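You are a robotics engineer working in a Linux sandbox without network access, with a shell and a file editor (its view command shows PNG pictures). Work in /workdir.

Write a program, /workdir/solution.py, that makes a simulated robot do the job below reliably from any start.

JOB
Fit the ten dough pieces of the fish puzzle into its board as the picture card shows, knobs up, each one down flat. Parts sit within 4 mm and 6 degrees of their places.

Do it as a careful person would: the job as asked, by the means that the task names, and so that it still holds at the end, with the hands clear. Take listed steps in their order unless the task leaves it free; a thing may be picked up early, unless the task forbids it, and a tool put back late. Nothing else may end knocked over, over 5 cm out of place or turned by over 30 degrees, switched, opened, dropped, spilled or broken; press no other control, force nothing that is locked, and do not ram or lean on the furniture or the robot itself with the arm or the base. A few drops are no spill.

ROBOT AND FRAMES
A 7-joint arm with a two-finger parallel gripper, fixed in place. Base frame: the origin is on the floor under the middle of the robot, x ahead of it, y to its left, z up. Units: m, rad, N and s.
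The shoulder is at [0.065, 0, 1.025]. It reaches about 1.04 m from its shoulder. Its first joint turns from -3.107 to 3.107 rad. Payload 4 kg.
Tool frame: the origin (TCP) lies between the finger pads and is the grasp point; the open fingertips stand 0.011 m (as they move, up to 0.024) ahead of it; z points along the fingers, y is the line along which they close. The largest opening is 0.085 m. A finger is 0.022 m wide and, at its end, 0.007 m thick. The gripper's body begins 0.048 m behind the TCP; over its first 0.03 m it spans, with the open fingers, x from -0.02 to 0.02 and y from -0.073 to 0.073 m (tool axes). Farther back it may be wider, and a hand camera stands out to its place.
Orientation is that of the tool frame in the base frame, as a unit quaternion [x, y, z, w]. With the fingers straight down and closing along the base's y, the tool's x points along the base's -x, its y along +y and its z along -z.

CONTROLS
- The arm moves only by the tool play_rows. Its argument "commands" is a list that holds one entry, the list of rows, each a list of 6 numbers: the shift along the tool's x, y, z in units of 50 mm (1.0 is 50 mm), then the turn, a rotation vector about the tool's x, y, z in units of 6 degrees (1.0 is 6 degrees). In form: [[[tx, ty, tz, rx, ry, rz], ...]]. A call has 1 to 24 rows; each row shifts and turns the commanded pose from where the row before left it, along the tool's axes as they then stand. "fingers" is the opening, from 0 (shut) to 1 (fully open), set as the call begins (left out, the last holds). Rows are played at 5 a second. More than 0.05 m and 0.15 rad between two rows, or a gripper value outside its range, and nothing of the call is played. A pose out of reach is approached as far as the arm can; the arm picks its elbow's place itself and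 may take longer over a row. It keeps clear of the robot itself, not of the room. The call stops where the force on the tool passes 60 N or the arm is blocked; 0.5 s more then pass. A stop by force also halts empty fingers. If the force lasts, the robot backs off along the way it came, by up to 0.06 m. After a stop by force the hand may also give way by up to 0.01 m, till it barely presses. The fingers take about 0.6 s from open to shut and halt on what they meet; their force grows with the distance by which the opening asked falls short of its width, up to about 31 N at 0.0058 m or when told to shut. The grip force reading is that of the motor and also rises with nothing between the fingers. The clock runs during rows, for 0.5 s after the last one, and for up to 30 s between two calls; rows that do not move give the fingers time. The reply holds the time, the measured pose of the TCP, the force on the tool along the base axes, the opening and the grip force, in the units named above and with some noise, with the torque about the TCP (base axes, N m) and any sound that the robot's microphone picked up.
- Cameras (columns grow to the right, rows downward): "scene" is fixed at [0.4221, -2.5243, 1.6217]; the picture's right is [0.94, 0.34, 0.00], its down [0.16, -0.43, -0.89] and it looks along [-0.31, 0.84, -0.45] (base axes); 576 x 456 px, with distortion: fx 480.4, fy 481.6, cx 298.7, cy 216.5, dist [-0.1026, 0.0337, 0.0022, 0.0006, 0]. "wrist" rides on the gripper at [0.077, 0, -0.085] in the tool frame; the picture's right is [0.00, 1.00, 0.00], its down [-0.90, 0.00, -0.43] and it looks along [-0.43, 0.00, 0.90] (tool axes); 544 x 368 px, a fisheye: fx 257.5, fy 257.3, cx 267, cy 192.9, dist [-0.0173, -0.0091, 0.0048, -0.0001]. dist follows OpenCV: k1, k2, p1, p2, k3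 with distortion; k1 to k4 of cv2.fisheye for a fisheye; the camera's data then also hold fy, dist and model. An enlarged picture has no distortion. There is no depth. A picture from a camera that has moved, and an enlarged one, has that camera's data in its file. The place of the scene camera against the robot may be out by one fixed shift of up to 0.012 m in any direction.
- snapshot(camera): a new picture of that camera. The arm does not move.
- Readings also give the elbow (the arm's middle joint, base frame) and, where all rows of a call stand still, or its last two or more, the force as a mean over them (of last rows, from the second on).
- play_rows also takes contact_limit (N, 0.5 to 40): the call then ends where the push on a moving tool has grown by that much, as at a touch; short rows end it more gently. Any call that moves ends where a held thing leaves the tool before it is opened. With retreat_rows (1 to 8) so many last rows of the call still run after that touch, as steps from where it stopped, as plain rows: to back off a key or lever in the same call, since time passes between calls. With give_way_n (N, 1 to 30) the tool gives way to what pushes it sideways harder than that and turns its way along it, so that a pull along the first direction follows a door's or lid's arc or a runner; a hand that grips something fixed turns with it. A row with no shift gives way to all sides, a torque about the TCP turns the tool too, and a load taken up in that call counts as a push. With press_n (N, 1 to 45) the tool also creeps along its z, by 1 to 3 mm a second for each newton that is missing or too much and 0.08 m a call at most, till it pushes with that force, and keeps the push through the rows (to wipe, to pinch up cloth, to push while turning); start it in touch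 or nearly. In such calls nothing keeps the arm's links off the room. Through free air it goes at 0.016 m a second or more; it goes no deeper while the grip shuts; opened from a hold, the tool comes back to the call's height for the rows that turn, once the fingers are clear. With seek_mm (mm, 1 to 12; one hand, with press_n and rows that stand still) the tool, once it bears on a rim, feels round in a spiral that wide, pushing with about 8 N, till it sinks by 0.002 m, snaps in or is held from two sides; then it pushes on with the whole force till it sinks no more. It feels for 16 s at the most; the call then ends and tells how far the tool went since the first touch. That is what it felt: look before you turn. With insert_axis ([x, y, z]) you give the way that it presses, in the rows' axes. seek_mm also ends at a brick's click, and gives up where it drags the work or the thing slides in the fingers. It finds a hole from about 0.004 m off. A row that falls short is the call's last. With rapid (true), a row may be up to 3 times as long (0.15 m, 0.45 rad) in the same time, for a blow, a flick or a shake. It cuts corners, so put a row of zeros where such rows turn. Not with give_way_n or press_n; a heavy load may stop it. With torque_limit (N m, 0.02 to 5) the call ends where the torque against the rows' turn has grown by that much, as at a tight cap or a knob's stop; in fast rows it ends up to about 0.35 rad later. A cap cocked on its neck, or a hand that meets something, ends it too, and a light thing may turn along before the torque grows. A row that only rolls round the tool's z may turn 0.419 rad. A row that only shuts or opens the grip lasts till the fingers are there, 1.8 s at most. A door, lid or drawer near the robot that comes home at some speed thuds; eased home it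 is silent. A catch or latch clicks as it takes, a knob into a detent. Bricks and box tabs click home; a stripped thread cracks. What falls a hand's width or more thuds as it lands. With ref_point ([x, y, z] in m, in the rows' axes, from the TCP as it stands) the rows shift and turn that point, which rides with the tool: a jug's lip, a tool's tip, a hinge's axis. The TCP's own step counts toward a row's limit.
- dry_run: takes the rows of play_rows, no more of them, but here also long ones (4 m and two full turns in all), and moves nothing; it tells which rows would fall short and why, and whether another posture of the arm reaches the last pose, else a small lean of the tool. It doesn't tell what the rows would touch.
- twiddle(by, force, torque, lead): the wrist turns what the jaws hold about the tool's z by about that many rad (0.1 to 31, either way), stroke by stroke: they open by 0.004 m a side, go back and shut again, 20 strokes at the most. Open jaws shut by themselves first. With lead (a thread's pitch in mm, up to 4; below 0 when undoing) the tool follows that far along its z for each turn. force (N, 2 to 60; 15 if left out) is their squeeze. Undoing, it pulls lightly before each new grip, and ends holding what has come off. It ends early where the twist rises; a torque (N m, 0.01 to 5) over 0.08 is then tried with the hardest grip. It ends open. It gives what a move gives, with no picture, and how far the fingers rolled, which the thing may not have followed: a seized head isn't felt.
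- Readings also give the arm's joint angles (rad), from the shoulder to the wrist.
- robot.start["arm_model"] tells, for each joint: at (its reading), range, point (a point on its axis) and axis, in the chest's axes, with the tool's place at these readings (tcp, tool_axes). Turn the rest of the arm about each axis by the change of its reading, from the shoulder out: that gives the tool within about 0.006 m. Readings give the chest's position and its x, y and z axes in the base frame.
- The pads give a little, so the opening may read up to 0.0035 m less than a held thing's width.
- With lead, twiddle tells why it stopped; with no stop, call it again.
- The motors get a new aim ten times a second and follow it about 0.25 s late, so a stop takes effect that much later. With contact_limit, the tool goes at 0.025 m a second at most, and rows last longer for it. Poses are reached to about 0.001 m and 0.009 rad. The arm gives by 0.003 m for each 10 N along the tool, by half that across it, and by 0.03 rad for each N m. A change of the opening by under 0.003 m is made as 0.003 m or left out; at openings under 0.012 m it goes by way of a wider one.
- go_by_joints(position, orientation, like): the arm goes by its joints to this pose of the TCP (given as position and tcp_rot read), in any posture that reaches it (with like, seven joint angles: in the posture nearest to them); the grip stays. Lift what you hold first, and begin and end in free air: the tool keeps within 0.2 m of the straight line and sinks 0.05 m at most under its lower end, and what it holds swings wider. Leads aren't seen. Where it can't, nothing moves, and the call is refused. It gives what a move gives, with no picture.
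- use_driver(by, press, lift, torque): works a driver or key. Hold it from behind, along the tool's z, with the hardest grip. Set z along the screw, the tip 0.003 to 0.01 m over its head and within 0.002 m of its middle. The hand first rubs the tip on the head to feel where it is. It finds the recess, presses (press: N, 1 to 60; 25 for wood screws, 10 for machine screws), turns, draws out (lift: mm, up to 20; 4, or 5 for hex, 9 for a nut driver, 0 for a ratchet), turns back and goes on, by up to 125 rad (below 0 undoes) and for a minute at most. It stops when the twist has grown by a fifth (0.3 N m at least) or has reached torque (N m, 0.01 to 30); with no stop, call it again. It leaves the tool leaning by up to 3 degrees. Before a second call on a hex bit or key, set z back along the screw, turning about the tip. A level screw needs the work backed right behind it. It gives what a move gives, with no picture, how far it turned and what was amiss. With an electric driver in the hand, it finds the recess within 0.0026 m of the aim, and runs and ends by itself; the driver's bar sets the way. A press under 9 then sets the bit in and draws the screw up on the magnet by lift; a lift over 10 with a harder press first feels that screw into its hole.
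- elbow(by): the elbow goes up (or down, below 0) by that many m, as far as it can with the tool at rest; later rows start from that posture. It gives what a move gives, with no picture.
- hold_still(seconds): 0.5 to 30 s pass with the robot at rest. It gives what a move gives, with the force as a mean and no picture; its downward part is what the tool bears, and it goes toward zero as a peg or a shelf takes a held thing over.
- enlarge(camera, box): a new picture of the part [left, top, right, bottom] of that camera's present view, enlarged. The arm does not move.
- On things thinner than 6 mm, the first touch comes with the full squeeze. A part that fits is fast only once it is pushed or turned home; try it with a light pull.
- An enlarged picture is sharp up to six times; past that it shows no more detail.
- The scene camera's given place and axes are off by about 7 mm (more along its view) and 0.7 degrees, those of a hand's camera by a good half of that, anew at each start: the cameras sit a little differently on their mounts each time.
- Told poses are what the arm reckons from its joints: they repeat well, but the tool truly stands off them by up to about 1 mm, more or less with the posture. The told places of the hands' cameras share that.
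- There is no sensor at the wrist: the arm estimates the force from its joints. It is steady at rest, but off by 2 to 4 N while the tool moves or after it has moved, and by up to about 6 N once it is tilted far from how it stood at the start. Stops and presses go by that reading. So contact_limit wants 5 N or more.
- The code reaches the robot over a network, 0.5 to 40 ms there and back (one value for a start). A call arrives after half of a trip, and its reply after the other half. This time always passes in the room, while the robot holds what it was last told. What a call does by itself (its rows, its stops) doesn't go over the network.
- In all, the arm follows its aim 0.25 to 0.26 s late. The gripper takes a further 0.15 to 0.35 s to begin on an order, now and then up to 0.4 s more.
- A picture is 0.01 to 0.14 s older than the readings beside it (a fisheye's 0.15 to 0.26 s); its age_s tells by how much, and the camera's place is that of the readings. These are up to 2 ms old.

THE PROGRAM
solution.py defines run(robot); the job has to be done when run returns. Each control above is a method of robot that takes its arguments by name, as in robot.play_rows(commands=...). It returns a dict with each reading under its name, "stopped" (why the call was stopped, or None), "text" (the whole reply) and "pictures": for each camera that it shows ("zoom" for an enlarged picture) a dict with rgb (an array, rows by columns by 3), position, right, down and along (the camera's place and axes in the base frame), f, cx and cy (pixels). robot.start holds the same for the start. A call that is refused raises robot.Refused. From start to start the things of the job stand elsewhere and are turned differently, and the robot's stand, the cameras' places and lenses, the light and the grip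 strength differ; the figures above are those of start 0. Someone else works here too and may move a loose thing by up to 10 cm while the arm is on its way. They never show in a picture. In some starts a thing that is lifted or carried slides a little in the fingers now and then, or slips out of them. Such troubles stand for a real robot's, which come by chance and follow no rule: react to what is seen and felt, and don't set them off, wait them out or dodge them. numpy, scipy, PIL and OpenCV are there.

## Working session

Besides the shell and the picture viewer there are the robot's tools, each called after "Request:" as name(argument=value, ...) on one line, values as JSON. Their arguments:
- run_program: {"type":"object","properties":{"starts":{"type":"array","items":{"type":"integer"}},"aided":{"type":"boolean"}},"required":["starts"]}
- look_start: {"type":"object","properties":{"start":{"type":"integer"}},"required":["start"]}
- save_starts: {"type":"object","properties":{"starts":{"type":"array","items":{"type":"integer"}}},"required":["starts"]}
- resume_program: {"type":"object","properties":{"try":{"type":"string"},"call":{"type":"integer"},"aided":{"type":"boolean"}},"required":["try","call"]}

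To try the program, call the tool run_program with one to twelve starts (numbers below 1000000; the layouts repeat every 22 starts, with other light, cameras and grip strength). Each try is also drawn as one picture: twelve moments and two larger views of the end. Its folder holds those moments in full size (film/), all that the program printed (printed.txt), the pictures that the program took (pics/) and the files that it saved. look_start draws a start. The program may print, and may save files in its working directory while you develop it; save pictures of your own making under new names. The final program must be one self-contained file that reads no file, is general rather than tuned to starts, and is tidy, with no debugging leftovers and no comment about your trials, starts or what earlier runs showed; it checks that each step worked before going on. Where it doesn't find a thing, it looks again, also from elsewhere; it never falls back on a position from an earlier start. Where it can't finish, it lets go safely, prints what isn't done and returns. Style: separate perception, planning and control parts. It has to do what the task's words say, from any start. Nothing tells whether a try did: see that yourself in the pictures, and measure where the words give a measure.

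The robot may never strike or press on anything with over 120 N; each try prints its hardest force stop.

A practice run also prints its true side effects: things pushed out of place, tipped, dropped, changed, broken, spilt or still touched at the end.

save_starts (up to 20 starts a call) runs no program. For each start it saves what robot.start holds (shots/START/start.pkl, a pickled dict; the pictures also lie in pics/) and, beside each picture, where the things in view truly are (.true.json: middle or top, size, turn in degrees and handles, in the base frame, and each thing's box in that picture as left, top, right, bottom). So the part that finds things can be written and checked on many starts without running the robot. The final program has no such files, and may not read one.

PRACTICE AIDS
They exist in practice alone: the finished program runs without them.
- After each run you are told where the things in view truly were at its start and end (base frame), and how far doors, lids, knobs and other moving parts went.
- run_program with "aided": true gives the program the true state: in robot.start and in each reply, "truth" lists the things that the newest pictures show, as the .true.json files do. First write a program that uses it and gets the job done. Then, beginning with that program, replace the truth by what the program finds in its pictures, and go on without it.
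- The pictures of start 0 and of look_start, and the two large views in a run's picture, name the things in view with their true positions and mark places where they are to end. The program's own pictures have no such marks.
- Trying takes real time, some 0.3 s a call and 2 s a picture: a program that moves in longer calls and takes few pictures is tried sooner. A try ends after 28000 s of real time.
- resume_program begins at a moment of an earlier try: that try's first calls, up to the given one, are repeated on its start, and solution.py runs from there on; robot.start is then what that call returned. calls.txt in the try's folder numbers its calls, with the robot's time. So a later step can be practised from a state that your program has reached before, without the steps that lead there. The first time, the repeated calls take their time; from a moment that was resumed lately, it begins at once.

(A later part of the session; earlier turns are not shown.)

```bash
cd /workdir && cat src/a_model.py && cat src/c_planning.py
```

```text
"""Fit the ten knobbed dough pieces of the fish puzzle into its board.

The file has four parts: the model of the puzzle and the hand, perception
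(wrist camera only), planning, and control.  Units are m, rad and N.
"""
from collections import namedtuple
from contextlib import suppress
from heapq import heappop, heappush

import cv2
import numpy as np
from scipy.ndimage import gaussian_filter1d
from scipy.optimize import least_squares
from scipy.spatial.transform import Rotation

# ======================================================================
# Model
# ======================================================================

MM = 0.001
DEG = np.pi / 180
UP = np.array([0.0, 0.0, 1.0])

# Corners of the cutting pattern in the board's frame (mm, head toward -x).
NODES = dict(
    nose=(-126, -2), h1=(-108, 28), h2=(-72, 50), m1=(-62, 0), h3=(-72, -48), h4=(-108, -27),
    t1=(-22, 60), c1=(-14, 8), b1=(-22, -58), t2=(36, 50), c2=(26, -4), b2=(36, -46),
    t3=(74, 22), b3=(74, -20), c3=(74, 2), tm=(112, -2), tt=(126, 58), tb=(120, -64),
    f1=(2, 94), f2=(48, 80), g1=(2, -90), g2=(26, -88))
FISH = "h4 h3 b1 g1 g2 b2 b3 tb tm tt t3 t2 f2 f1 t1 h2 h1 nose"
# The picture on the card: name, colour and corners of each piece.
PATTERN = (
    ("head", "yellow", "nose h4 h3 m1 h2 h1"),
    ("upper front", "red", "m1 c1 t1 h2"),
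    ("lower front", "blue", "h3 b1 c1 m1"),
    ("upper middle", "orange", "c1 c2 t2 t1"),
    ("lower middle", "pink", "b1 b2 c2 c1"),
    ("rear", "green", "b2 b3 t3 t2 c2"),
    ("upper tail", "purple", "c3 tm tt t3"),
    ("lower tail", "orange", "b3 tb tm c3"),
    ("top fin", "blue", "t1 t2 f2 f1"),
    ("belly fin", "red", "b1 g1 g2 b2"))

TABLE_HEIGHT = 0.73          # nominal; measured during the camera calibration
BOARD_HALF = (0.150, 0.115)
BOARD_TOP = 16.7 * MM
RECESS_FLOOR = 7.8 * MM
PIECE_TOP = 12.5 * MM
KNOB_MIDDLE = 28 * MM
KNOB_TOP = 34 * MM
KNOB_RADIUS = 7 * MM
GRIP_SQUASH = 0.14           # by this share the dough gets narrower between the fingers
CARD_HALF_WIDTH, CARD_HEIGHT, CARD_LEAN = 0.17, 0.26, 26 * DEG

FINGERTIP = 24 * MM          # ahead of the TCP when nearly shut
FINGER_HALF_WIDTH = 11 * MM
# Spheres (x, y, z, radius) in the tool frame that enclose the hand and the wrist.
HAND = np.array([
    (0, 0.045, -0.06, 0.026), (0, -0.045, -0.06, 0.026), (0, 0, -0.10, 0.047),
    (0, 0, -0.16, 0.047), (0, 0, -0.22, 0.047), (0, 0, -0.31, 0.065), (0.08, 0, -0.10, 0.03),
    (0.045, 0.02, -0.16, 0.035), (0.045, -0.02, -0.16, 0.035), (-0.035, 0, -0.12, 0.03)])


class Setback(Exception):
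    """A step did not work; the job recovers and tries again."""


def wrap(angle):
    return (angle + np.pi) % (2 * np.pi) - np.pi


def unit(vectors):
    return vectors / (np.linalg.norm(vectors, axis=-1, keepdims=True) + 1e-12)


def frame(position=(0, 0, 0), axes=np.eye(3)):
    """A pose as a 4 x 4 matrix."""
    pose = np.eye(4)
    pose[:3, :3], pose[:3, 3] = axes, position
    return pose


def turn(vector):
    return Rotation.from_rotvec(vector).as_matrix()


def flat(x, y, z, yaw):
    """The pose of a thing that lies level."""
    return frame((x, y, z), turn(yaw * UP))


def carry_points(pose, points):
    return points @ pose[:3, :3].T + pose[:3, 3]


def nudged(pose, step):
    """The pose shifted by step[:3] and turned about its own origin by step[3:6], in base axes."""
    return frame(pose[:3, 3] + step[:3], turn(step[3:6]) @ pose[:3, :3])


def difference(pose, other):
    """The step that takes `other` to `pose`."""
    return np.r_[pose[:3, 3] - other[:3, 3],
                 Rotation.from_matrix(pose[:3, :3] @ other[:3, :3].T).as_rotvec()]


def yaw_of(pose):
    return np.arctan2(pose[1, 0] - pose[0, 1], pose[0, 0] + pose[1, 1])


def lean_of(pose):
    return np.arccos(np.clip(pose[2, 2], -1, 1))


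def knob_of(pose):
    return carry_points(pose, KNOB_MIDDLE * UP)


def tool_pose(readings):
    return frame(readings["position"], Rotation.from_quat(readings["tcp_rot"]).as_matrix())


def hand_axes(tool):
    """Level axes that go with a tool pose: away from the camera, along the closing line, and up."""
    closing = unit(tool[:3, 1] * (1, 1, 0))
    return np.c_[np.cross(closing, UP), closing, UP]


def squash(direction, share):
    """The change of shape of a piece that is made narrower along one of its level directions."""
    direction = unit(np.r_[direction[:2], 0, 0])
    return -share * np.outer(direction, direction)


def at_height(outline, z):
    return np.c_[outline, np.broadcast_to(z, len(outline))]


def carry_outline(pose, outline):
    return outline @ pose[:2, :2].T + pose[:2, 3]


def depth_in(outline, points):
    """How far points lie inside a polygon; negative outside."""
    polygon = np.float32(outline / MM)
    return np.array([cv2.pointPolygonTest(polygon, (x / MM, y / MM), True) for x, y in points]) * MM


def edge_normals(outline):
    along = unit(np.roll(outline, -1, 0) - outline)
    return np.c_[along[:, 1], -along[:, 0]]


def grown(outline, by):
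    """A counter-clockwise polygon with all its edges moved outward."""
    after = edge_normals(outline)
    before = np.roll(after, 1, 0)
    return outline + by * (before + after) / (1 + (before * after).sum(1, keepdims=True))


def hull(*outlines):
    corners = np.float32(np.concatenate(outlines) / MM)
    return cv2.approxPolyDP(cv2.convexHull(corners), 0.05, True)[:, 0] * MM


def centroid(outline):
    following = np.roll(outline, -1, 0)
    cross = outline[:, 0] * following[:, 1] - outline[:, 1] * following[:, 0]
    return ((outline + following) * cross[:, None]).sum(0) / (3 * cross.sum())


def pattern_outline(corners):
    return np.array([NODES[name] for name in corners.split()]) * MM


def rectangle(half):
    return np.array([(-1, -1), (1, -1), (1, 1), (-1, 1)]) * np.array(half)


def rim_samples(outline, margin, spacing):
    """Points along the straight parts of a polygon, and the outward normal at each."""
    points, normals = [], []
    for start, end, normal in zip(outline, np.roll(outline, -1, 0), edge_normals(outline)):
        length = np.linalg.norm(end - start)
        share = np.linspace(margin, length - margin, int((length - 2 * margin) / spacing) + 1) / length
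        points.append(start + share[:, None] * (end - start))
        normals.append(np.tile(normal, (len(share), 1)))
    return np.concatenate(points), np.concatenate(normals)


class Rim(namedtuple("Rim", "upper lower normals")):
    """Points along a solid's upper and lower edge, and the outward normal at each."""

    def silhouette(self, eye):
        """The points that the eye sees farthest out, with their normals and tangents."""
        slope = ((eye - self.upper) * self.normals).sum(1) / (eye[2] - self.upper[:, 2])
        drop = self.lower - self.upper
        side_seen = (drop * self.normals).sum(1) > slope * drop[:, 2]
        return np.where(side_seen[:, None], self.lower, self.upper), self.normals, np.cross(UP, self.normals)


class Ball(namedtuple("Ball", "centre radius")):
    """The head of a knob."""

    def silhouette(self, eye):
        """Like a rim's, without the part where the stem shows."""
        sight = unit(eye - self.centre)
        first = unit(np.cross(sight, (1, 0, 0)))
        angles = np.arange(0, 360, 9)[:, None] * DEG
        normals = np.cos(angles) * first + np.sin(angles) * np.cross(sight, first)
        normals = normals[normals[:, 2] > -0.06]
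        return self.centre + self.radius * normals, normals, np.cross(sight, normals)


def rim_of(outline, upper, lower, margin, spacing, side=1):
    """The rim along an outline; `upper` and `lower` are (offset, height) in mm; side -1 is a hole."""
    points, normals = rim_samples(outline, margin * MM, spacing * MM)
    edges = [at_height(points + offset * MM * normals, z * MM) for offset, z in (upper, lower)]
    return Rim(*edges, side * at_height(normals, 0))


class Piece:
    """One piece.  Its origin lies on its underside, below the knob."""

    def __init__(self, name, colour, corners):
        self.name, self.colour = f"{colour} {name}", colour
        outline = grown(pattern_outline(corners), -0.7 * MM)
        middle = centroid(outline)
        self.outline = outline - middle
        self.place = flat(*middle, RECESS_FLOOR, 0)
        self.radius = np.linalg.norm(self.outline, axis=1).max()
        self.rim = rim_of(self.outline, (-0.05, 12.0), (-0.05, 1.3), 3.5, 1.2)

    def lies_flat(self, pose, height):
        """Whether all corners are down at a height, and none rests on the board or on another piece."""
        corners = carry_points(pose, at_height(self.outline, 0))[:, 2] - height
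        return abs(corners).max() < 4.5 * MM

    def offset(self, pose):
        """How far a pose in the board's frame is from the piece's place: distance and angle."""
        step = difference(pose, self.place)
        return np.linalg.norm(step[:2]), abs(step[5])


PIECES = [Piece(*entry) for entry in PATTERN]
KNOB = Ball((KNOB_MIDDLE + 1.4 * MM) * UP, KNOB_RADIUS)
RECESS = grown(pattern_outline(FISH), 0.7 * MM)
BOARD_RIM = Rim(*map(np.concatenate, zip(
    rim_of(RECESS, (0, 16.2), (-0.7, 7.9), 4, 2, side=-1),
    rim_of(rectangle(BOARD_HALF), (-0.15, 16.7), (0, 0), 20, 4))))



# ======================================================================
# Planning
# ======================================================================

TRAVEL_RISE = 85 * MM    # of the grip point over the table, empty or with a piece
SPOT_HEIGHT = 35 * MM    # over a knob, for the last look at it
HOVER = 15.5 * MM        # of a piece over its seat, just clear of its neighbours


class Stance(namedtuple("Stance", "point yaw tilt")):
    """A hand pose, given by the point where a held knob's middle is.

    The camera sits on the side opposite to `yaw`.  A positive `tilt` about the
    closing axis points the fingers toward the camera's side and leaves the pads upright.
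    """

    def pose(self):
        ahead = np.array([np.cos(self.yaw), np.sin(self.yaw), 0])
        axes = np.c_[-ahead, np.cross(UP, ahead), -UP] @ turn([0, self.tilt, 0])
        # The lowest corner of the fingertips stays a fixed way under the knob's middle.
        across = -4 * MM * np.clip(self.tilt / (20 * DEG), -1, 1)
        corner = (FINGER_HALF_WIDTH - abs(across)) * abs(np.sin(self.tilt))
        depth = (9.5 * MM - corner) / np.cos(self.tilt)
        return frame(self.point - axes @ [across, 0, FINGERTIP - depth], axes)

    def at(self, point):
        return self._replace(point=np.array(point, float))

    def raised(self, by):
        return self.at(self.point + by * UP)

    def level(self, z):
        return self.at([*self.point[:2], z])

    def toward(self, other, share):
        return Stance(*(a + share * (b - a) for a, b in zip(self, other)))

    def gap(self, other):
        """How far another stance is: distance and angle."""
        return np.linalg.norm(other.point - self.point), np.hypot(other.yaw - self.yaw, other.tilt - self.tilt)

    def bringing(self, local, target):
        """The stance turned the same way that has a point of the tool frame at a target."""
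        return self.at(self.point + target - carry_points(self.pose(), local))

    def moving(self, hold, goal):
        """The nearest stance that has a held piece at a level pose."""
        held = self.pose() @ hold.pose
        up = held[:3, 2] @ hand_axes(self.pose())
        tilt = self.tilt - np.arctan2(up[0], up[2])
        turned = Stance(self.point, self.yaw + wrap(yaw_of(goal) - yaw_of(held)), tilt)
        return turned.bringing(hold.pose[:3, 3], goal[:3, 3])


def best_seat(piece, shape, scene):
    """The pose in the board's frame that leaves a held piece the most room on all sides."""
    own = hull(piece.outline, carry_outline(shape, piece.outline))
    samples = np.concatenate([rim_samples(outline, 2 * MM, 4 * MM)[0] for outline in
                              (piece.outline, carry_outline(shape, piece.outline))])
    samples = samples[depth_in(own, samples) < 1.5 * MM]
    others = [carry_outline(scene.seated[other] @ scene.shapes[other] if other in scene.seated else other.place,
                            other.outline) for other in PIECES if other is not piece]

    def pose_at(x):
        return nudged(piece.place, np.array([x[0], x[1], 0, 0, 0, x[2] / piece.radius]) * MM)

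    def crowding(x):
        points = carry_outline(pose_at(x), samples)
        room = np.min([depth_in(RECESS, points)] + [-depth_in(other, points) for other in others], 0)
        return np.r_[np.exp(-room / MM), 0.2 * x]

    def slopes(x):
        return np.array([crowding(x + 0.01 * axis) - crowding(x - 0.01 * axis) for axis in np.eye(3)]).T / 0.02

    return pose_at(least_squares(crowding, np.zeros(3), slopes, bounds=(-1.5, 1.5), xtol=0.01, max_nfev=10).x)


def bulge(piece, direction):
    """How far a piece stands out of its own outline when it is squashed along a direction."""
    squashed = carry_outline(np.eye(4) + squash(direction, GRIP_SQUASH), piece.outline)
    return max(-depth_in(piece.outline, rim_samples(squashed, 2 * MM, 0.1 * piece.radius)[0]).min(), 0)


# One carry: its cost, the stances at both ends, and the pose on the table it ends at (None: the seat).
Carry = namedtuple("Carry", "cost start end stopover")


class Planner:
    """Chooses hand poses and ways that the arm reaches, clear of the room and the card."""

    TILTS = np.array([-10, 0, 8, 16, 24, 32, 40, 48, 55]) * DEG
    YAWS = np.arange(0, 360, 10) * DEG
    SEAT_TILT = 33 * DEG     # beyond it the fingers would meet the neighbours' knobs

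    def __init__(self, start, scene, camera_in_tool):
        model = start["arm_model"]
        points = np.array(model["point"])
        self.shoulder = points[1] + start["chest position"]
        self.upper_arm = np.linalg.norm(points[3] - points[1])
        self.forearm = np.linalg.norm(points[5] - points[3])
        self.hand = np.linalg.norm(model["tcp"] - points[5])
        self.scene = scene
        self.eye = camera_in_tool[:3, 3]

    # ---- the arm's reach ----

    def azimuth(self, point):
        return np.arctan2(*(point - self.shoulder)[1::-1])

    def radius(self, point):
        return np.linalg.norm((point - self.shoulder)[:2])

    def around(self, azimuth, radius, z):
        return np.r_[self.shoulder[:2] + radius * np.array([np.cos(azimuth), np.sin(azimuth)]), z]

    def unwound(self, point, yaw):
        """The same direction, counted so that the last joint stays inside its range."""
        middle = self.azimuth(point) - np.pi
        return middle + wrap(yaw - middle)

    def facing(self, point, turned=0.0, tilt=0.0):
        """A stance with the camera on the far side, or turned away from that by an angle."""
        return Stance(np.array(point, float), self.azimuth(point) - np.pi + turned, tilt)

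    def stance_of(self, pose):
        """The stance nearest to a tool pose."""
        ahead = hand_axes(pose)[:, 0]
        yaw = self.unwound(pose[:3, 3], np.arctan2(ahead[1], ahead[0]))
        tilt = np.arctan2(-pose[:3, 2] @ ahead, -pose[2, 2])
        return Stance(np.zeros(3), yaw, tilt).bringing(np.zeros(3), pose[:3, 3])

    def raised_elbow(self, pose):
        """The wrist and the highest place of the elbow for a tool pose."""
        wrist = pose[:3, 3] - self.hand * pose[:3, 2]
        span = np.linalg.norm(wrist - self.shoulder)
        along = (wrist - self.shoulder) / span
        foot = (span ** 2 + self.upper_arm ** 2 - self.forearm ** 2) / (2 * span)
        rise = np.sqrt(max(self.upper_arm ** 2 - foot ** 2, 0))
        return wrist, self.shoulder + foot * along + rise * unit(UP - along[2] * along)

    def card_room(self, points):
        """How far points are from the card and the space behind it."""
        if self.scene.card is None:
            return np.ones(len(points))
        x, y, z = carry_points(np.linalg.inv(self.scene.card), points).T
        before = z * np.sin(CARD_LEAN) - y * np.cos(CARD_LEAN)
        return np.max([abs(x) - CARD_HALF_WIDTH, z - CARD_HEIGHT, before], 0)

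    def clearance(self, pose):
        """The least room between the hand and the card or what may stand beside and behind the table."""
        centres, table = carry_points(pose, HAND[:, :3]), self.scene.table
        room = self.card_room(centres)
        if table is not None:
            x, y, _ = carry_points(np.linalg.inv(table.pose), centres).T
            room = np.minimum(room, np.minimum(table.half[0] - abs(x), table.half[1] - y) + 15 * MM)
        return (room - HAND[:, 3]).min()

    def strain(self, stance):
        """How awkward a stance is; infinite where it is out of reach or too near to something."""
        pose = stance.pose()
        wrist, elbow = self.raised_elbow(pose)
        spare = self.upper_arm + self.forearm - np.linalg.norm(wrist - self.shoulder)
        if not 0.014 < spare < 0.44:
            return np.inf
        forearm, fingers = unit(wrist - elbow), pose[:3, 2]
        bend = np.arccos(forearm @ fingers)
        hinge = unit(np.cross(fingers, forearm))
        roll = np.arctan2(-np.cross(hinge, pose[:3, 1]) @ fingers, hinge @ pose[:3, 1])
        plain_roll = np.pi + stance.yaw - self.azimuth(wrist)
        roll = abs(plain_roll + wrap(roll - plain_roll))
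        room = self.clearance(pose)
        if roll > 2.75 or not 0.25 < bend < 1.9 or room < 0:
            return np.inf
        excess = np.array([(0.06 - spare) / 0.03, (roll - 2.0) / 0.5, (bend - 1.6) / 0.3,
                           (0.65 - bend) / 0.15, (0.04 - room) / 0.02])
        return (np.maximum(excess, 0) ** 2).sum()

    # ---- ways ----

    def home(self):
        """A stance high over the table, and joint angles near to the arm's usual posture there."""
        azimuth = self.azimuth(self.scene.table.pose[:3, 3]) if self.scene.table else 0.0
        return self.facing(self.around(azimuth, 0.45, TABLE_HEIGHT + 0.32)), (azimuth, 0.5, 0, 1.3, 0, 1.4, 0)

    def hubs(self, start, end):
        """Stances by way of which the hand may go from one stance to another."""
        middle = (start.point + end.point) / 2
        centre = middle if self.scene.table is None else self.scene.table.pose[:3, 3]
        height = max(start.point[2], end.point[2]) + 0.025
        points = [np.r_[stance.point[:2], height] for stance in (start, end)]
        points += [self.around(self.azimuth(near), radius, height)
                   for near in (centre, middle) for radius in (0.42, 0.56, 0.72)]
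        yaws = [start.yaw, end.yaw] + [self.facing(centre, turned * DEG).yaw for turned in (-70, 70)]
        tilts = [start.tilt, start.tilt - 16 * DEG] if self.scene.hold else [start.tilt, end.tilt, 0.0]
        hubs = [Stance(point, yaw, tilt) for point in points for yaw in yaws for tilt in tilts]
        return [hub for hub in hubs if np.isfinite(self.strain(hub))]

    def route(self, start, end):
        """Waypoints from one stance to another along which the arm and a held piece have room."""
        allowed = max([cost for cost in map(self.strain, (start, end)) if np.isfinite(cost)], default=0)
        tightest = min(self.clearance(start.pose()), self.clearance(end.pose()), 0.02)
        needed = min(*self.card_room(np.array([start.point, end.point])), 0.07 if self.scene.hold else 0.04)

        def length(first, second):
            return np.dot((3, 0.2), first.gap(second))

        def toll(first, second):
            shares = np.linspace(0, 1, int(length(first, second) / 0.08) + 4)[1:-1]
            stances = [first.toward(second, share) for share in shares]
            worst = min(max(map(self.strain, stances)) - allowed, 30)
            short = max(tightest - min(self.clearance(stance.pose()) for stance in stances),
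                        needed - self.card_room(np.array([stance.point for stance in stances])).min())
            return max(worst, 0) + 2000 * max(short - 2 * MM, 0)

        # A best-first search; a leg's toll is worked out only once its turn has come.
        stops = [start, end, *self.hubs(start, end)]
        queue, reached = [(0.0, 0.0, True, [0])], set()
        while True:
            rank, cost, tolled, way = heappop(queue)
            if way[-1] in reached:
                continue
            here = stops[way[-1]]
            if not tolled:
                extra = toll(stops[way[-2]], here)
                heappush(queue, (rank + extra, cost + extra, True, way))
            elif here is end:
                if cost > 6: print("   ROUTE cost", round(cost, 1), len(way) - 1)  #D
                return [stops[number] for number in way[1:]]
            else:
                reached.add(way[-1])
                for number, stop in enumerate(stops):
                    further = cost + length(here, stop) + 0.4
                    heappush(queue, (further + length(stop, end), further, False, way + [number]))

    # ---- looking ----

    def eased(self, stance):
        """The stance, or one nearer to the robot if it is awkward."""
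        inward = -unit((stance.point - self.shoulder) * (1, 1, 0))
        return min((stance.at(stance.point + by * inward) for by in np.arange(0, 0.2, 0.01)),
                   key=lambda trial: self.strain(trial) + 30 * np.linalg.norm(trial.point - stance.point))

    def overviews(self, centre):
        """Stances from which the whole table is seen, the most useful ones first."""
        places = ((0, 0.52, 0.37, 0, 23), (-20, 0.5, 0.27, 0, 23), (0, 0.45, 0.32, 0, 0), (15, 0.5, 0.27, 0, 23),
                  (0, 0.42, 0.22, 90, 10), (0, 0.42, 0.22, -90, 10), (0, 0.65, 0.36, 0, 35))
        return [self.eased(self.facing(self.around(self.azimuth(centre) + aside * DEG, radius, TABLE_HEIGHT + rise),
                                       turned * DEG, tilt * DEG))
                for aside, radius, rise, turned, tilt in places]

    def calibration_stances(self):
        """Stances over the board that differ in turn, tilt and height."""
        ways = ((0, 24, 0.16), (-90, 0, 0.14), (-90, 24, 0.2), (0, 0, 0.12), (90, 0, 0.2), (90, 24, 0.14))
        for turned, tilt, rise in ways:
            yield self.eased(self.facing(self.scene.board[:3, 3] + rise * UP, turned * DEG, tilt * DEG))

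    def lookout(self, point, distance, like, slant=0.0):
        """A stance near to another whose camera sees a point past the fingers, at a slant from above."""
        sight = self.eye + distance * np.array([-np.sin(12 * DEG), 0, np.cos(12 * DEG)])
        wanted = 12 * DEG + slant
        trials = [Stance(point, self.unwound(point, like.yaw + by), tilt).bringing(sight, point)
                  for by in np.arange(0, 360, 20) * DEG for tilt in wanted + np.array([0, -10, 10, 20, 35]) * DEG]
        return min(trials, key=lambda trial: self.strain(trial) + ((trial.tilt - wanted) / (8 * DEG)) ** 2
                   + 0.5 * (trial.yaw - like.yaw) ** 2)

    # ---- carrying ----

    def grip_costs(self, pose, yaws):
        """The cost of working at a piece's pose for each yaw (rows) and tilt (columns)."""
        point = knob_of(pose)
        costs = np.array([[self.strain(Stance(point, self.unwound(point, yaw), tilt))
                           for tilt in self.TILTS] for yaw in yaws])
        sideways = pose[1, 2] * np.cos(yaws) - pose[0, 2] * np.sin(yaws)
        return costs + ((self.TILTS - 18 * DEG) / (25 * DEG)) ** 2 + (sideways[:, None] / (5 * DEG)) ** 2

    def transfer(self, source, goal, costs, stopover=None):
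        """The best carry from one pose to another, given the costs of the grips at the first."""
        start, end = knob_of(source), knob_of(goal)
        turned = self.YAWS + yaw_of(goal) - yaw_of(source)
        turning = self.unwound(end, turned) - self.unwound(start, self.YAWS)
        costs = costs + self.grip_costs(goal, turned) + 0.1 * turning[:, None] ** 2
        row, column = np.unravel_index(costs.argmin(), costs.shape)
        return Carry(costs[row, column], Stance(start, self.unwound(start, self.YAWS[row]), self.TILTS[column]),
                     Stance(end, self.unwound(end, turned[row]), self.TILTS[column]), stopover)

    def seating(self, piece, source, shunned=()):
        """The best carry of a piece into its seat.  Grips that are `shunned` (yaws on the piece) cost more."""
        yaws = self.YAWS - yaw_of(source)
        bulges = np.array([bulge(piece, np.array([-np.sin(yaw), np.cos(yaw)])) for yaw in yaws])
        extra = (bulges / (0.6 * MM)) ** 2 + sum(1.5 * (abs(np.sin(yaws - yaw)) < 0.3) for yaw in shunned)
        costs = self.grip_costs(source, self.YAWS) + extra[:, None]
        costs[:, self.TILTS > self.SEAT_TILT] = np.inf
        return self.transfer(source, self.scene.board @ piece.place, costs)

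    def free_spot(self, piece, near):
        """A bare place on the table, easy to reach and near a point, where a piece can be laid down."""
        scene = self.scene
        x, y = np.meshgrid(*(np.arange(-half, half, 0.02) + 0.1 for half in scene.table.half))
        local = np.c_[x.ravel(), y.ravel()]
        spots = at_height(carry_outline(scene.table.pose, local), scene.height)
        rooms = [(scene.table.half - abs(local)).min(1) - 0.02, self.card_room(spots) - 0.02,
                 [scene.board_gap(spot) for spot in spots]]
        rooms += [np.linalg.norm(spots - pose[:3, 3], axis=1) - other.radius
                  for other, pose in scene.loose.items() if other is not piece]
        short = np.maximum(piece.radius + 0.02 - np.min(rooms, 0), 0)
        awkward = np.array([self.radius(spot) - 0.5 for spot in spots])
        costs = (short / 0.005) ** 2 + (awkward / 0.06) ** 2 + 4 * np.linalg.norm(spots - near, axis=1)
        return spots[costs.argmin()]

    def laying_down(self, piece, source):
        """The best carry of a piece to a free spot, from which it is then easy to seat."""
        spot = self.free_spot(piece, source[:3, 3])
        costs = self.grip_costs(source, self.YAWS)
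        options = []
        for yaw in np.arange(0, 360, 60) * DEG:
            goal = flat(*spot, yaw_of(self.scene.board) + yaw)
            carry = self.transfer(source, goal, costs, goal)
            if np.isfinite(carry.cost):
                options.append(carry._replace(cost=carry.cost + min(self.seating(piece, goal).cost, 50)))
        return min(options, key=lambda carry: carry.cost, default=None)

    def setting_down(self, stance):
        """A stance near the present one and a pose on the table for the piece that is held."""
        spot = self.free_spot(self.scene.hold.piece, stance.point)
        goals = [flat(*spot, yaw) for yaw in self.YAWS]
        ends = [stance.moving(self.scene.hold, goal) for goal in goals]
        ends = [end._replace(yaw=self.unwound(spot, end.yaw)) for end in ends]
        return min(zip(ends, goals), key=lambda pair: self.strain(pair[0]) + 0.3 * (pair[0].yaw - stance.yaw) ** 2)

    def carry(self, piece, shunned):
        """The next carry of a loose piece: straight into its seat if that is easy, else by way of the table."""
        source = self.scene.loose[piece]
        options = [self.seating(piece, source, shunned)] if self.scene.on_table(piece) else []
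        if not options or options[0].cost > 9:
            detour = self.laying_down(piece, source)
            options += [detour._replace(cost=detour.cost + 5)] if detour else []
        best = min(options, key=lambda carry: carry.cost, default=None)
        return best if best and np.isfinite(best.cost) else None
```

```bash
cd /workdir && cat src/d_control.py
```

```text
# ======================================================================
# Control
# ======================================================================

FULL_OPENING = 85 * MM
OPEN = 28 * MM           # around a knob
RELEASE = 23 * MM        # among the other knobs
PINCH = 11.05 * MM       # holds a knob with less force than dents the dough
CREEP_TIME = 3.0         # s; so long the dough gives between the fingers
LEAST_GRIP = 1.0         # N; below it nothing is held
SAFE_GRIP = 2.0          # N; enough for a carry


class Arm:
    """Moves the hand from stance to stance and works the fingers."""

    def __init__(self, robot, planner):
        self.robot, self.planner = robot, planner
        self.readings = robot.start
        self.stance = planner.stance_of(self.pose())

    def pose(self):
        return tool_pose(self.readings)

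    def opening(self):
        return self.readings["grip_width"]

    def grips(self):
        return self.readings["grip_force"] > LEAST_GRIP and 4 * MM < self.opening() < 17 * MM

    def command(self, control, **arguments):
        try:
            self.readings = control(**arguments)
        except self.robot.Refused as refusal:
            self.abandon(f"the robot refused a move ({refusal})")
        if self.readings["stopped"]:
            print("   STOP", self.readings["grip_width"], self.readings["grip_force"], self.readings["force"], self.readings["position"])  #D
            self.abandon(f"the arm {self.readings['stopped']}")

    def abandon(self, reason):
        self.stance = self.planner.stance_of(self.pose())
        raise Setback(reason)

    def play(self, rows, **options):
        for first in range(0, len(rows), 24):
            self.command(self.robot.play_rows, commands=[np.array(rows[first:first + 24], float).tolist()], **options)

    def swing(self, pose, posture):
        self.command(self.robot.go_by_joints, position=pose[:3, 3].tolist(), like=list(posture),
                     orientation=Rotation.from_matrix(pose[:3, :3]).as_quat().tolist())

    def rest(self, seconds=0.4, **options):
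        self.play(np.zeros((round(5 * seconds), 6)), **options)

    def fingers(self, opening):
        self.rest(0.2, fingers=float(opening / FULL_OPENING))

    def follow(self, way, step, angle, **options):
        """Goes through stances in rows of at most `step` and `angle`."""
        astray = difference(self.pose(), self.stance.pose())
        count = int(np.linalg.norm(astray[3:]) / angle)
        poses = [self.pose()] + [nudged(self.stance.pose(), astray * left / count) for left in range(count)[::-1]]
        for start, end in zip([self.stance] + way, way):
            count = int(max(np.divide(start.gap(end), (step, angle)))) + 1
            poses += [start.toward(end, share).pose() for share in np.arange(1, count + 1) / count]
        changes = [difference(np.linalg.inv(pose) @ following, np.eye(4)) for pose, following in zip(poses, poses[1:])]
        self.play(np.array(changes) / np.repeat([50 * MM, 6 * DEG], 3), **options)
        self.stance = way[-1]
        error = difference(self.pose(), poses[-1])
        if np.linalg.norm(error[:3]) > 12 * MM or np.linalg.norm(error[3:]) > 5 * DEG:
            self.abandon("the arm fell short of its aim")

    def settle(self, goal, within=np.inf):
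        """Makes a short move and comes to rest; corrects it while it ends farther off than `within`."""
        pose, shift = goal.pose(), np.zeros(3)
        underside = goal.point - KNOB_MIDDLE * UP
        for _ in range(4):
            self.swing(frame(shift) @ pose, self.readings["joint angles"])
            self.stance = goal
            self.rest()
            miss = (carry_points(self.pose() @ np.linalg.inv(pose), underside) - underside) * (1, 1, 0)
            if within < 1: print("   settle", np.round(miss * 1e3, 2))  #D
            if np.linalg.norm(miss) < within:
                return
            shift -= 0.6 * miss

    def rise(self, height):
        if self.stance.point[2] < height - MM:
            self.follow([self.stance.level(height)], 12 * MM, 2 * DEG)

    def unfold(self):
        """Brings the arm back into its usual posture, high over the table, if it has left it."""
        joints = self.readings["joint angles"]
        if joints[5] < 0 or abs(joints[2]) > 1.8 or abs(joints[4]) > 2.4:
            print("   UNFOLD", joints)  #D
            home, posture = self.planner.home()
            with suppress(Setback):
                self.follow([self.stance.at(home.point)], 35 * MM, 7 * DEG)
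            self.swing(home.pose(), posture)
            self.stance = home

    def travel(self, goal, height, laden):
        """Goes to a stance, keeping at least at a height on the way."""
        self.rise(height)
        if not laden:
            self.unfold()
        above = goal.level(max(goal.point[2], height))
        way = self.planner.route(self.stance, above) + ([goal] if goal.point[2] < height else [])
        self.follow(way, *((20 * MM, 4.5 * DEG) if laden else (35 * MM, 7 * DEG)))
        sag = self.planner.raised_elbow(self.pose())[1][2] - self.readings["elbow"][2]
        print("   travel", len(way), np.round(difference(self.pose(), goal.pose()) * K, 1), "sag %.3f" % sag, self.readings["joint angles"])  #D
        if sag > 0.035:
            self.command(self.robot.elbow, by=float(sag))
        self.settle(goal)


class Job:
    """The steps of the job, each one checked by the camera."""

    ATTEMPTS = 12    # carries of one piece

    def __init__(self, robot):
        self.scene = Scene()
        self.camera = Camera(robot, lambda: self.arm.opening())
        self.planner = Planner(robot.start, self.scene, self.camera.in_tool)
        self.arm = Arm(robot, self.planner)
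        self.attempts = dict.fromkeys(PIECES, 0)
        self.pinches = dict.fromkeys(PIECES, PINCH)
        self.shunned = {piece: [] for piece in PIECES}
        self.last_seen = {}

    def travel_height(self):
        hold = self.scene.hold
        droop = hold.piece.radius * np.sin(lean_of(self.arm.pose() @ hold.pose)) if hold else 0
        return self.scene.height + TRAVEL_RISE + droop

    def go(self, stance):
        self.arm.travel(stance, self.travel_height(), laden=self.scene.hold is not None)

    def look(self, point, radius):
        return self.camera.close(self.arm.pose(), point, radius)

    def look_down(self, point, distance, radius, slant=0.0):
        self.go(self.planner.lookout(point, distance, self.arm.stance, slant))
        return self.look(point, radius)

    # ---- finding things ----

    def table_in(self, views):
        return find_table(views, np.r_[views[0].eye[:2], TABLE_HEIGHT], self.planner.shoulder)

    def find_work(self):
        """Finds the table, the card and the board."""
        table = self.table_in([self.camera.view(self.camera.first)])
        self.arm.fingers(OPEN)
        for turned in np.array([0, 90, -90]) * DEG:
            if table is None:
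                self.go(self.planner.facing(self.arm.stance.point, turned, 15 * DEG))
                table = self.table_in([self.camera.wide(rebalance=True)])
        if table is None:
            raise Setback("the table was not found")

        scene, views = self.scene, []
        for stance in self.planner.overviews(table.pose[:3, 3]):
            self.go(stance)
            views.append(self.camera.wide(rebalance=not views))
            scene.table = self.table_in(views) or table
            if scene.card is None:
                scene.card = find_card(views[-1], scene.table)
            if scene.board is None:
                scene.find_board(views[-1])
            if len(views) > 1 and scene.card is not None and scene.board is not None:
                return
        if scene.board is None:
            raise Setback("the board was not found")

    def watch_board(self, view):
        """Updates the board from a view; if it has been moved, finds it again and returns false."""
        if self.scene.track_board(view):
            return True
        wide = self.camera.wide()
        if self.scene.track_board(wide):
            return True
        if not self.scene.find_board(wide):
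            if self.scene.hold:
                raise Setback("the board is not where it was")
            for stance in self.planner.overviews(self.scene.table.pose[:3, 3]):
                self.go(stance)
                if self.scene.find_board(self.camera.wide()):
                    break
        return False

    def calibrate(self):
        """Measures how the camera sits on the hand, from views of the board."""
        scene = self.scene
        for _ in range(4):
            views, fits = [], []
            for stance in self.planner.calibration_stances():
                self.go(stance)
                view = self.look(scene.board[:3, 3], 0.13)
                fit = scene.fit_board(view, scene.board, 10, 6, (14, 8, 4, 2, 1))
                print("   cal", np.round(fit.params * K, 1), round(fit.support, 2), fit.length)  #D
                if fit.support < 0.6 or fit.length < 100:
                    self.watch_board(view)
                    break
                views.append(view)
                fits.append(fit)
            else:
                mount, board, misfit = solve_mount(views, fits)
                print("   mount", np.round(difference(mount, np.eye(4)) * K, 2), np.round(board[:3, 3], 4), round(misfit, 2))  #D
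                if misfit < 2.5:
                    self.camera.mount, scene.board, scene.height = mount, board, board[2, 3]
                    return
                scene.board = fits[-1].pose
        raise Setback("the views of the board do not agree")

    def examine(self, colour, point):
        """Takes a close look at a patch of colour, from two sides if it doesn't lie flat on the table."""
        scene = self.scene
        above = self.look_down(point, 0.2, 0.11)
        point = min(scene.leads(above, colour, point, 0.1, 2 * MM),
                    key=lambda lead: np.linalg.norm(lead - point), default=None)
        if point is None or scene.board_gap(point) > 0.02 and scene.identify(above, colour, point):
            return
        scene.track_board(above)
        scene.triangulate([above, self.look_down(point, 0.2, 0.09, slant=25 * DEG)], colour, point)

    def spot(self, wanted):
        """Looks for some pieces from where the hand is.  Returns the patches of colour that stay unclear."""
        scene, view = self.scene, self.camera.wide()
        unclear = []
        for colour in dict.fromkeys(piece.colour for piece in wanted):
            for point in scene.leads(view, colour, scene.table.pose[:3, 3], 0.56, 3 * MM):
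                if scene.lacks(colour) and not (
                        scene.board_gap(point) > 0.02 and scene.identify(self.look(point, 0.06), colour, point)):
                    unclear.append((colour, point))
        return unclear

    def search(self, pieces):
        """Looks for missing pieces, first where they were last seen and then all over the table."""
        scene, planner = self.scene, self.planner
        nearby = [planner.lookout(self.last_seen[piece], 0.28, self.arm.stance)
                  for piece in scene.missing() if piece in pieces and piece in self.last_seen]
        examined = []
        for number, stance in enumerate(nearby + planner.overviews(scene.table.pose[:3, 3])):
            wanted = [piece for piece in pieces if piece in scene.missing()]
            if not wanted:
                return
            self.go(stance)
            unclear = self.spot(wanted)
            for colour, point in unclear if nearby or number > 1 else []:
                if scene.lacks(colour) and sum(np.linalg.norm(point - other) < 0.03 for other in examined) < 2:
                    examined.append(point)
                    self.examine(colour, point)

    def inspect(self, piece, pose):
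        """Checks from above that a piece lies flat at a pose."""
        self.last_seen[piece] = pose[:3, 3]
        local = np.linalg.inv(self.scene.board) @ pose
        view = self.look_down(pose[:3, 3] + PIECE_TOP * UP, 0.18, 0.09)
        if self.scene.board_gap(pose[:3, 3]) == 0:
            self.watch_board(view)
            pose = self.scene.board @ local
        if not self.scene.confirm(view, piece, pose):
            self.examine(piece.colour, pose[:3, 3] + PIECE_TOP * UP)

    # ---- handling a piece ----

    def pick(self, piece, stance):
        """Pinches a piece's knob, measures how it sits in the fingers, and lifts it."""
        scene, arm = self.scene, self.arm
        point = self.last_seen[piece] = scene.loose[piece][:3, 3]
        self.go(stance.raised(SPOT_HEIGHT))
        arm.fingers(OPEN)
        if not scene.track_loose(self.look(point + PIECE_TOP * UP, 0.07), piece, 3):
            scene.forget(piece)
            raise Setback("it is not where it was")
        pose = scene.loose[piece]
        arm.settle(stance.at(knob_of(pose)), 0.6 * MM)
        scene.pinched[piece] = arm.pose()[:3, 1] @ pose[:3, :3]
        width = min(np.linalg.norm(scene.shapes[piece][:3, :3] @ scene.pinched[piece]) + 0.03, 1)
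        try:
            arm.fingers(width * self.pinches[piece])
            print("   pinch", round(width * self.pinches[piece] * 1e3, 2), arm.opening(), arm.readings["grip_force"])  #D
            arm.rest(CREEP_TIME)
            print("   steady", arm.opening(), arm.readings["grip_force"])  #D
            if arm.readings["grip_force"] < SAFE_GRIP:
                self.pinches[piece] -= (1.5 - arm.readings["grip_force"] / SAFE_GRIP) * MM
                raise Setback("the grip is too weak")
            if not scene.take_hold(self.look(point + PIECE_TOP * UP, 0.065), piece):
                raise Setback("it is not between the fingers")
        except Setback as setback:
            print(f"The {piece.name}: {setback}.")
            self.release()
            self.inspect(piece, pose)
            return False
        arm.rise(max(self.travel_height(), arm.stance.point[2] + 0.04))
        return True

    def held_pose(self):
        return self.arm.pose() @ self.scene.hold.pose

    def bring(self, goal, rise, within=np.inf):
        """Moves the held piece to a height over a level pose."""
        self.arm.settle(self.arm.stance.moving(self.scene.hold, frame(rise * UP) @ goal), within)

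    def release(self):
        self.arm.fingers(RELEASE)
        self.arm.rest()
        self.scene.hold = None
        self.arm.rise(self.travel_height())

    def lay_down(self, stance, goal):
        """Puts the held piece on the table."""
        scene, piece = self.scene, self.scene.hold.piece
        self.go(stance.level(self.travel_height()))
        scene.track_hold(self.look(self.held_pose()[:3, 3], 0.075))
        self.bring(goal, 0.03)
        self.bring(goal, piece.radius * np.sin(lean_of(self.held_pose())) + 0.5 * MM)
        self.release()
        self.inspect(piece, goal)

    def align(self):
        """Brings the held piece just over its seat, and returns the seat."""
        scene, piece = self.scene, self.scene.hold.piece
        for _ in range(7):
            held = self.held_pose()
            view = self.look((held[:3, 3] + carry_points(scene.board, piece.place[:3, 3])) / 2, 0.095)
            if scene.track_hold(view) is None:
                raise Setback("it is not seen in the fingers")
            if not self.watch_board(view):
                stance = self.arm.stance.moving(scene.hold, scene.board @ piece.place)
                if not np.isfinite(self.planner.strain(stance)):
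                    raise Setback("its seat is out of reach with this grip")
                self.go(stance.level(self.travel_height()))
                continue
            scene.track_seated(view)
            seat = scene.board @ best_seat(piece, scene.hold.shape, scene)
            held = self.held_pose()
            slide = np.linalg.norm(knob_of(held) - self.arm.stance.point)
            askew = abs(held[:3, 2] @ hand_axes(view.tool)[:, 1])
            error = difference(held, frame(HOVER * UP) @ seat)
            print("   align", np.round(error * K, 2), "seat", np.round(difference(np.linalg.inv(scene.board) @ seat, piece.place) * K, 2)[[0, 1, 5]], "slide %.1f" % (slide * 1e3), self.arm.readings["grip_force"])  #D
            if slide > 5 * MM or askew > 3 * DEG or lean_of(held) > 12 * DEG:
                raise Setback("it has slid in the fingers")
            miss = np.linalg.norm(error[:2]) + abs(error[5]) * piece.radius + abs(error[2]) / 4
            if miss > 0.6 * MM:
                self.bring(seat, HOVER, 0.35 * MM)
            if miss < 1.5 * MM:
                return seat
        raise Setback("it does not come to rest over its seat")

    def seat(self, stance):
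        """Lowers the held piece into its seat, and lifts it again if it catches on an edge."""
        scene, arm, piece = self.scene, self.arm, self.scene.hold.piece
        self.go(stance.level(self.travel_height()))
        for _ in range(3):
            seat = self.align()
            over = arm.stance
            self.bring(seat, 5.5 * MM)
            moved = scene.track_hold(self.look(seat[:3, 3] + PIECE_TOP * UP, 0.065))
            print("   half down", moved, arm.readings["grip_force"], arm.readings["force"])  #D
            if moved is None or moved < 2 * MM:
                self.bring(seat, 0.3 * MM, 0.35 * MM)
                print("   floor", np.round(difference(self.held_pose(), seat) * K, 2), np.round(difference(np.linalg.inv(scene.board) @ self.held_pose(), piece.place) * K, 2)[[0, 1, 5]], np.round(np.linalg.inv(arm.pose())[:3] @ np.r_[knob_of(self.held_pose()), 1] * 1e3, 2))  #D
                self.release()
                self.inspect(piece, seat)
                return
            arm.settle(over.raised(8 * MM))
        raise Setback("it catches on an edge")

    def set_aside(self):
        self.arm.rise(self.travel_height())
        self.lay_down(*self.planner.setting_down(self.arm.stance))

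    def set_down_here(self):
        """Lowers the held piece until it rests on what is below."""
        with suppress(Setback):
            self.arm.follow([self.arm.stance.level(self.scene.height + KNOB_MIDDLE)], 4 * MM, 2 * DEG, contact_limit=5)
        self.release()

    def recover(self):
        """After a setback, lays down what is still held and gets the hand clear."""
        scene, arm = self.scene, self.arm
        for unload in (self.set_aside, self.set_aside, self.set_down_here, self.release):
            try:
                arm.rest()
                if scene.hold:
                    self.last_seen[scene.hold.piece] = np.r_[arm.stance.point[:2], scene.height]
                if scene.hold and arm.grips():
                    unload()
                else:
                    self.release()
                return
            except Setback as setback:
                print(f"While recovering, {setback}.")

    # ---- the whole job ----

    def next_carry(self):
        """The piece to move next and its carry: first what lies on the board, then what is easiest."""
        scene = self.scene
        waiting = [piece for piece in scene.loose if self.attempts[piece] < self.ATTEMPTS]
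        in_the_way = [piece for piece in waiting if scene.board_gap(scene.loose[piece][:3, 3]) < piece.radius / 2]
        for group in (in_the_way, waiting):
            carries = [(piece, self.planner.carry(piece, self.shunned[piece])) for piece in group]
            carries = [(piece, carry) for piece, carry in carries if carry]
            if carries:
                return min(carries, key=lambda entry: entry[1].cost - 2 * scene.loose[entry[0]][2, 3] / PIECE_TOP)
        return None, None

    def move(self, piece, carry):
        grip = carry.start.yaw - yaw_of(self.scene.loose[piece])
        if not self.pick(piece, carry.start):
            return
        if carry.stopover is None:
            self.shunned[piece].append(grip)
            self.seat(carry.end)
        else:
            self.lay_down(carry.end, carry.stopover)

    def fit_pieces(self):
        """Carries pieces until all that can be found are seated."""
        self.search(self.scene.missing())
        while True:
            piece, carry = self.next_carry()
            if piece is None:
                return
            self.attempts[piece] += 1
            print("CARRY", piece.name, round(carry.cost, 1), round(carry.start.tilt / DEG), carry.stopover is not None, "t", self.arm.readings["t"])  #D
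            try:
                self.move(piece, carry)
            except Setback as setback:
                print(f"The {piece.name}: {setback}.")
                self.recover()
            self.search([piece])

    def check_board(self):
        """Looks at the whole board once more, and leaves the hand high over it."""
        scene = self.scene
        for _ in range(2):
            centre = scene.board[:3, 3]
            self.go(self.planner.lookout(centre, 0.27, self.planner.facing(centre)))
            if self.watch_board(self.look(centre, 0.15)):
                break
        poses = {piece: scene.board @ pose for piece, pose in scene.seated.items()}
        unsure = [piece for piece, pose in poses.items()
                  if not scene.confirm(self.look(pose[:3, 3] + PIECE_TOP * UP, 0.06), piece, pose)]
        for piece in unsure:
            self.inspect(piece, poses[piece])

    def run(self):
        calibrated = False
        for _ in range(4):
            try:
                if not calibrated:
                    self.find_work()
                    self.calibrate()
                    calibrated = True
                self.fit_pieces()
                self.check_board()
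                if len(self.scene.seated) == len(PIECES):
                    break
            except Setback as setback:
                print(f"Setback: {setback}.")
                self.recover()
        left = [piece.name for piece in PIECES if piece not in self.scene.seated]
        print(f"Not in place: {', '.join(left)}." if left else "All ten pieces are down flat in their places.")


def run(robot):
    Job(robot).run()
```

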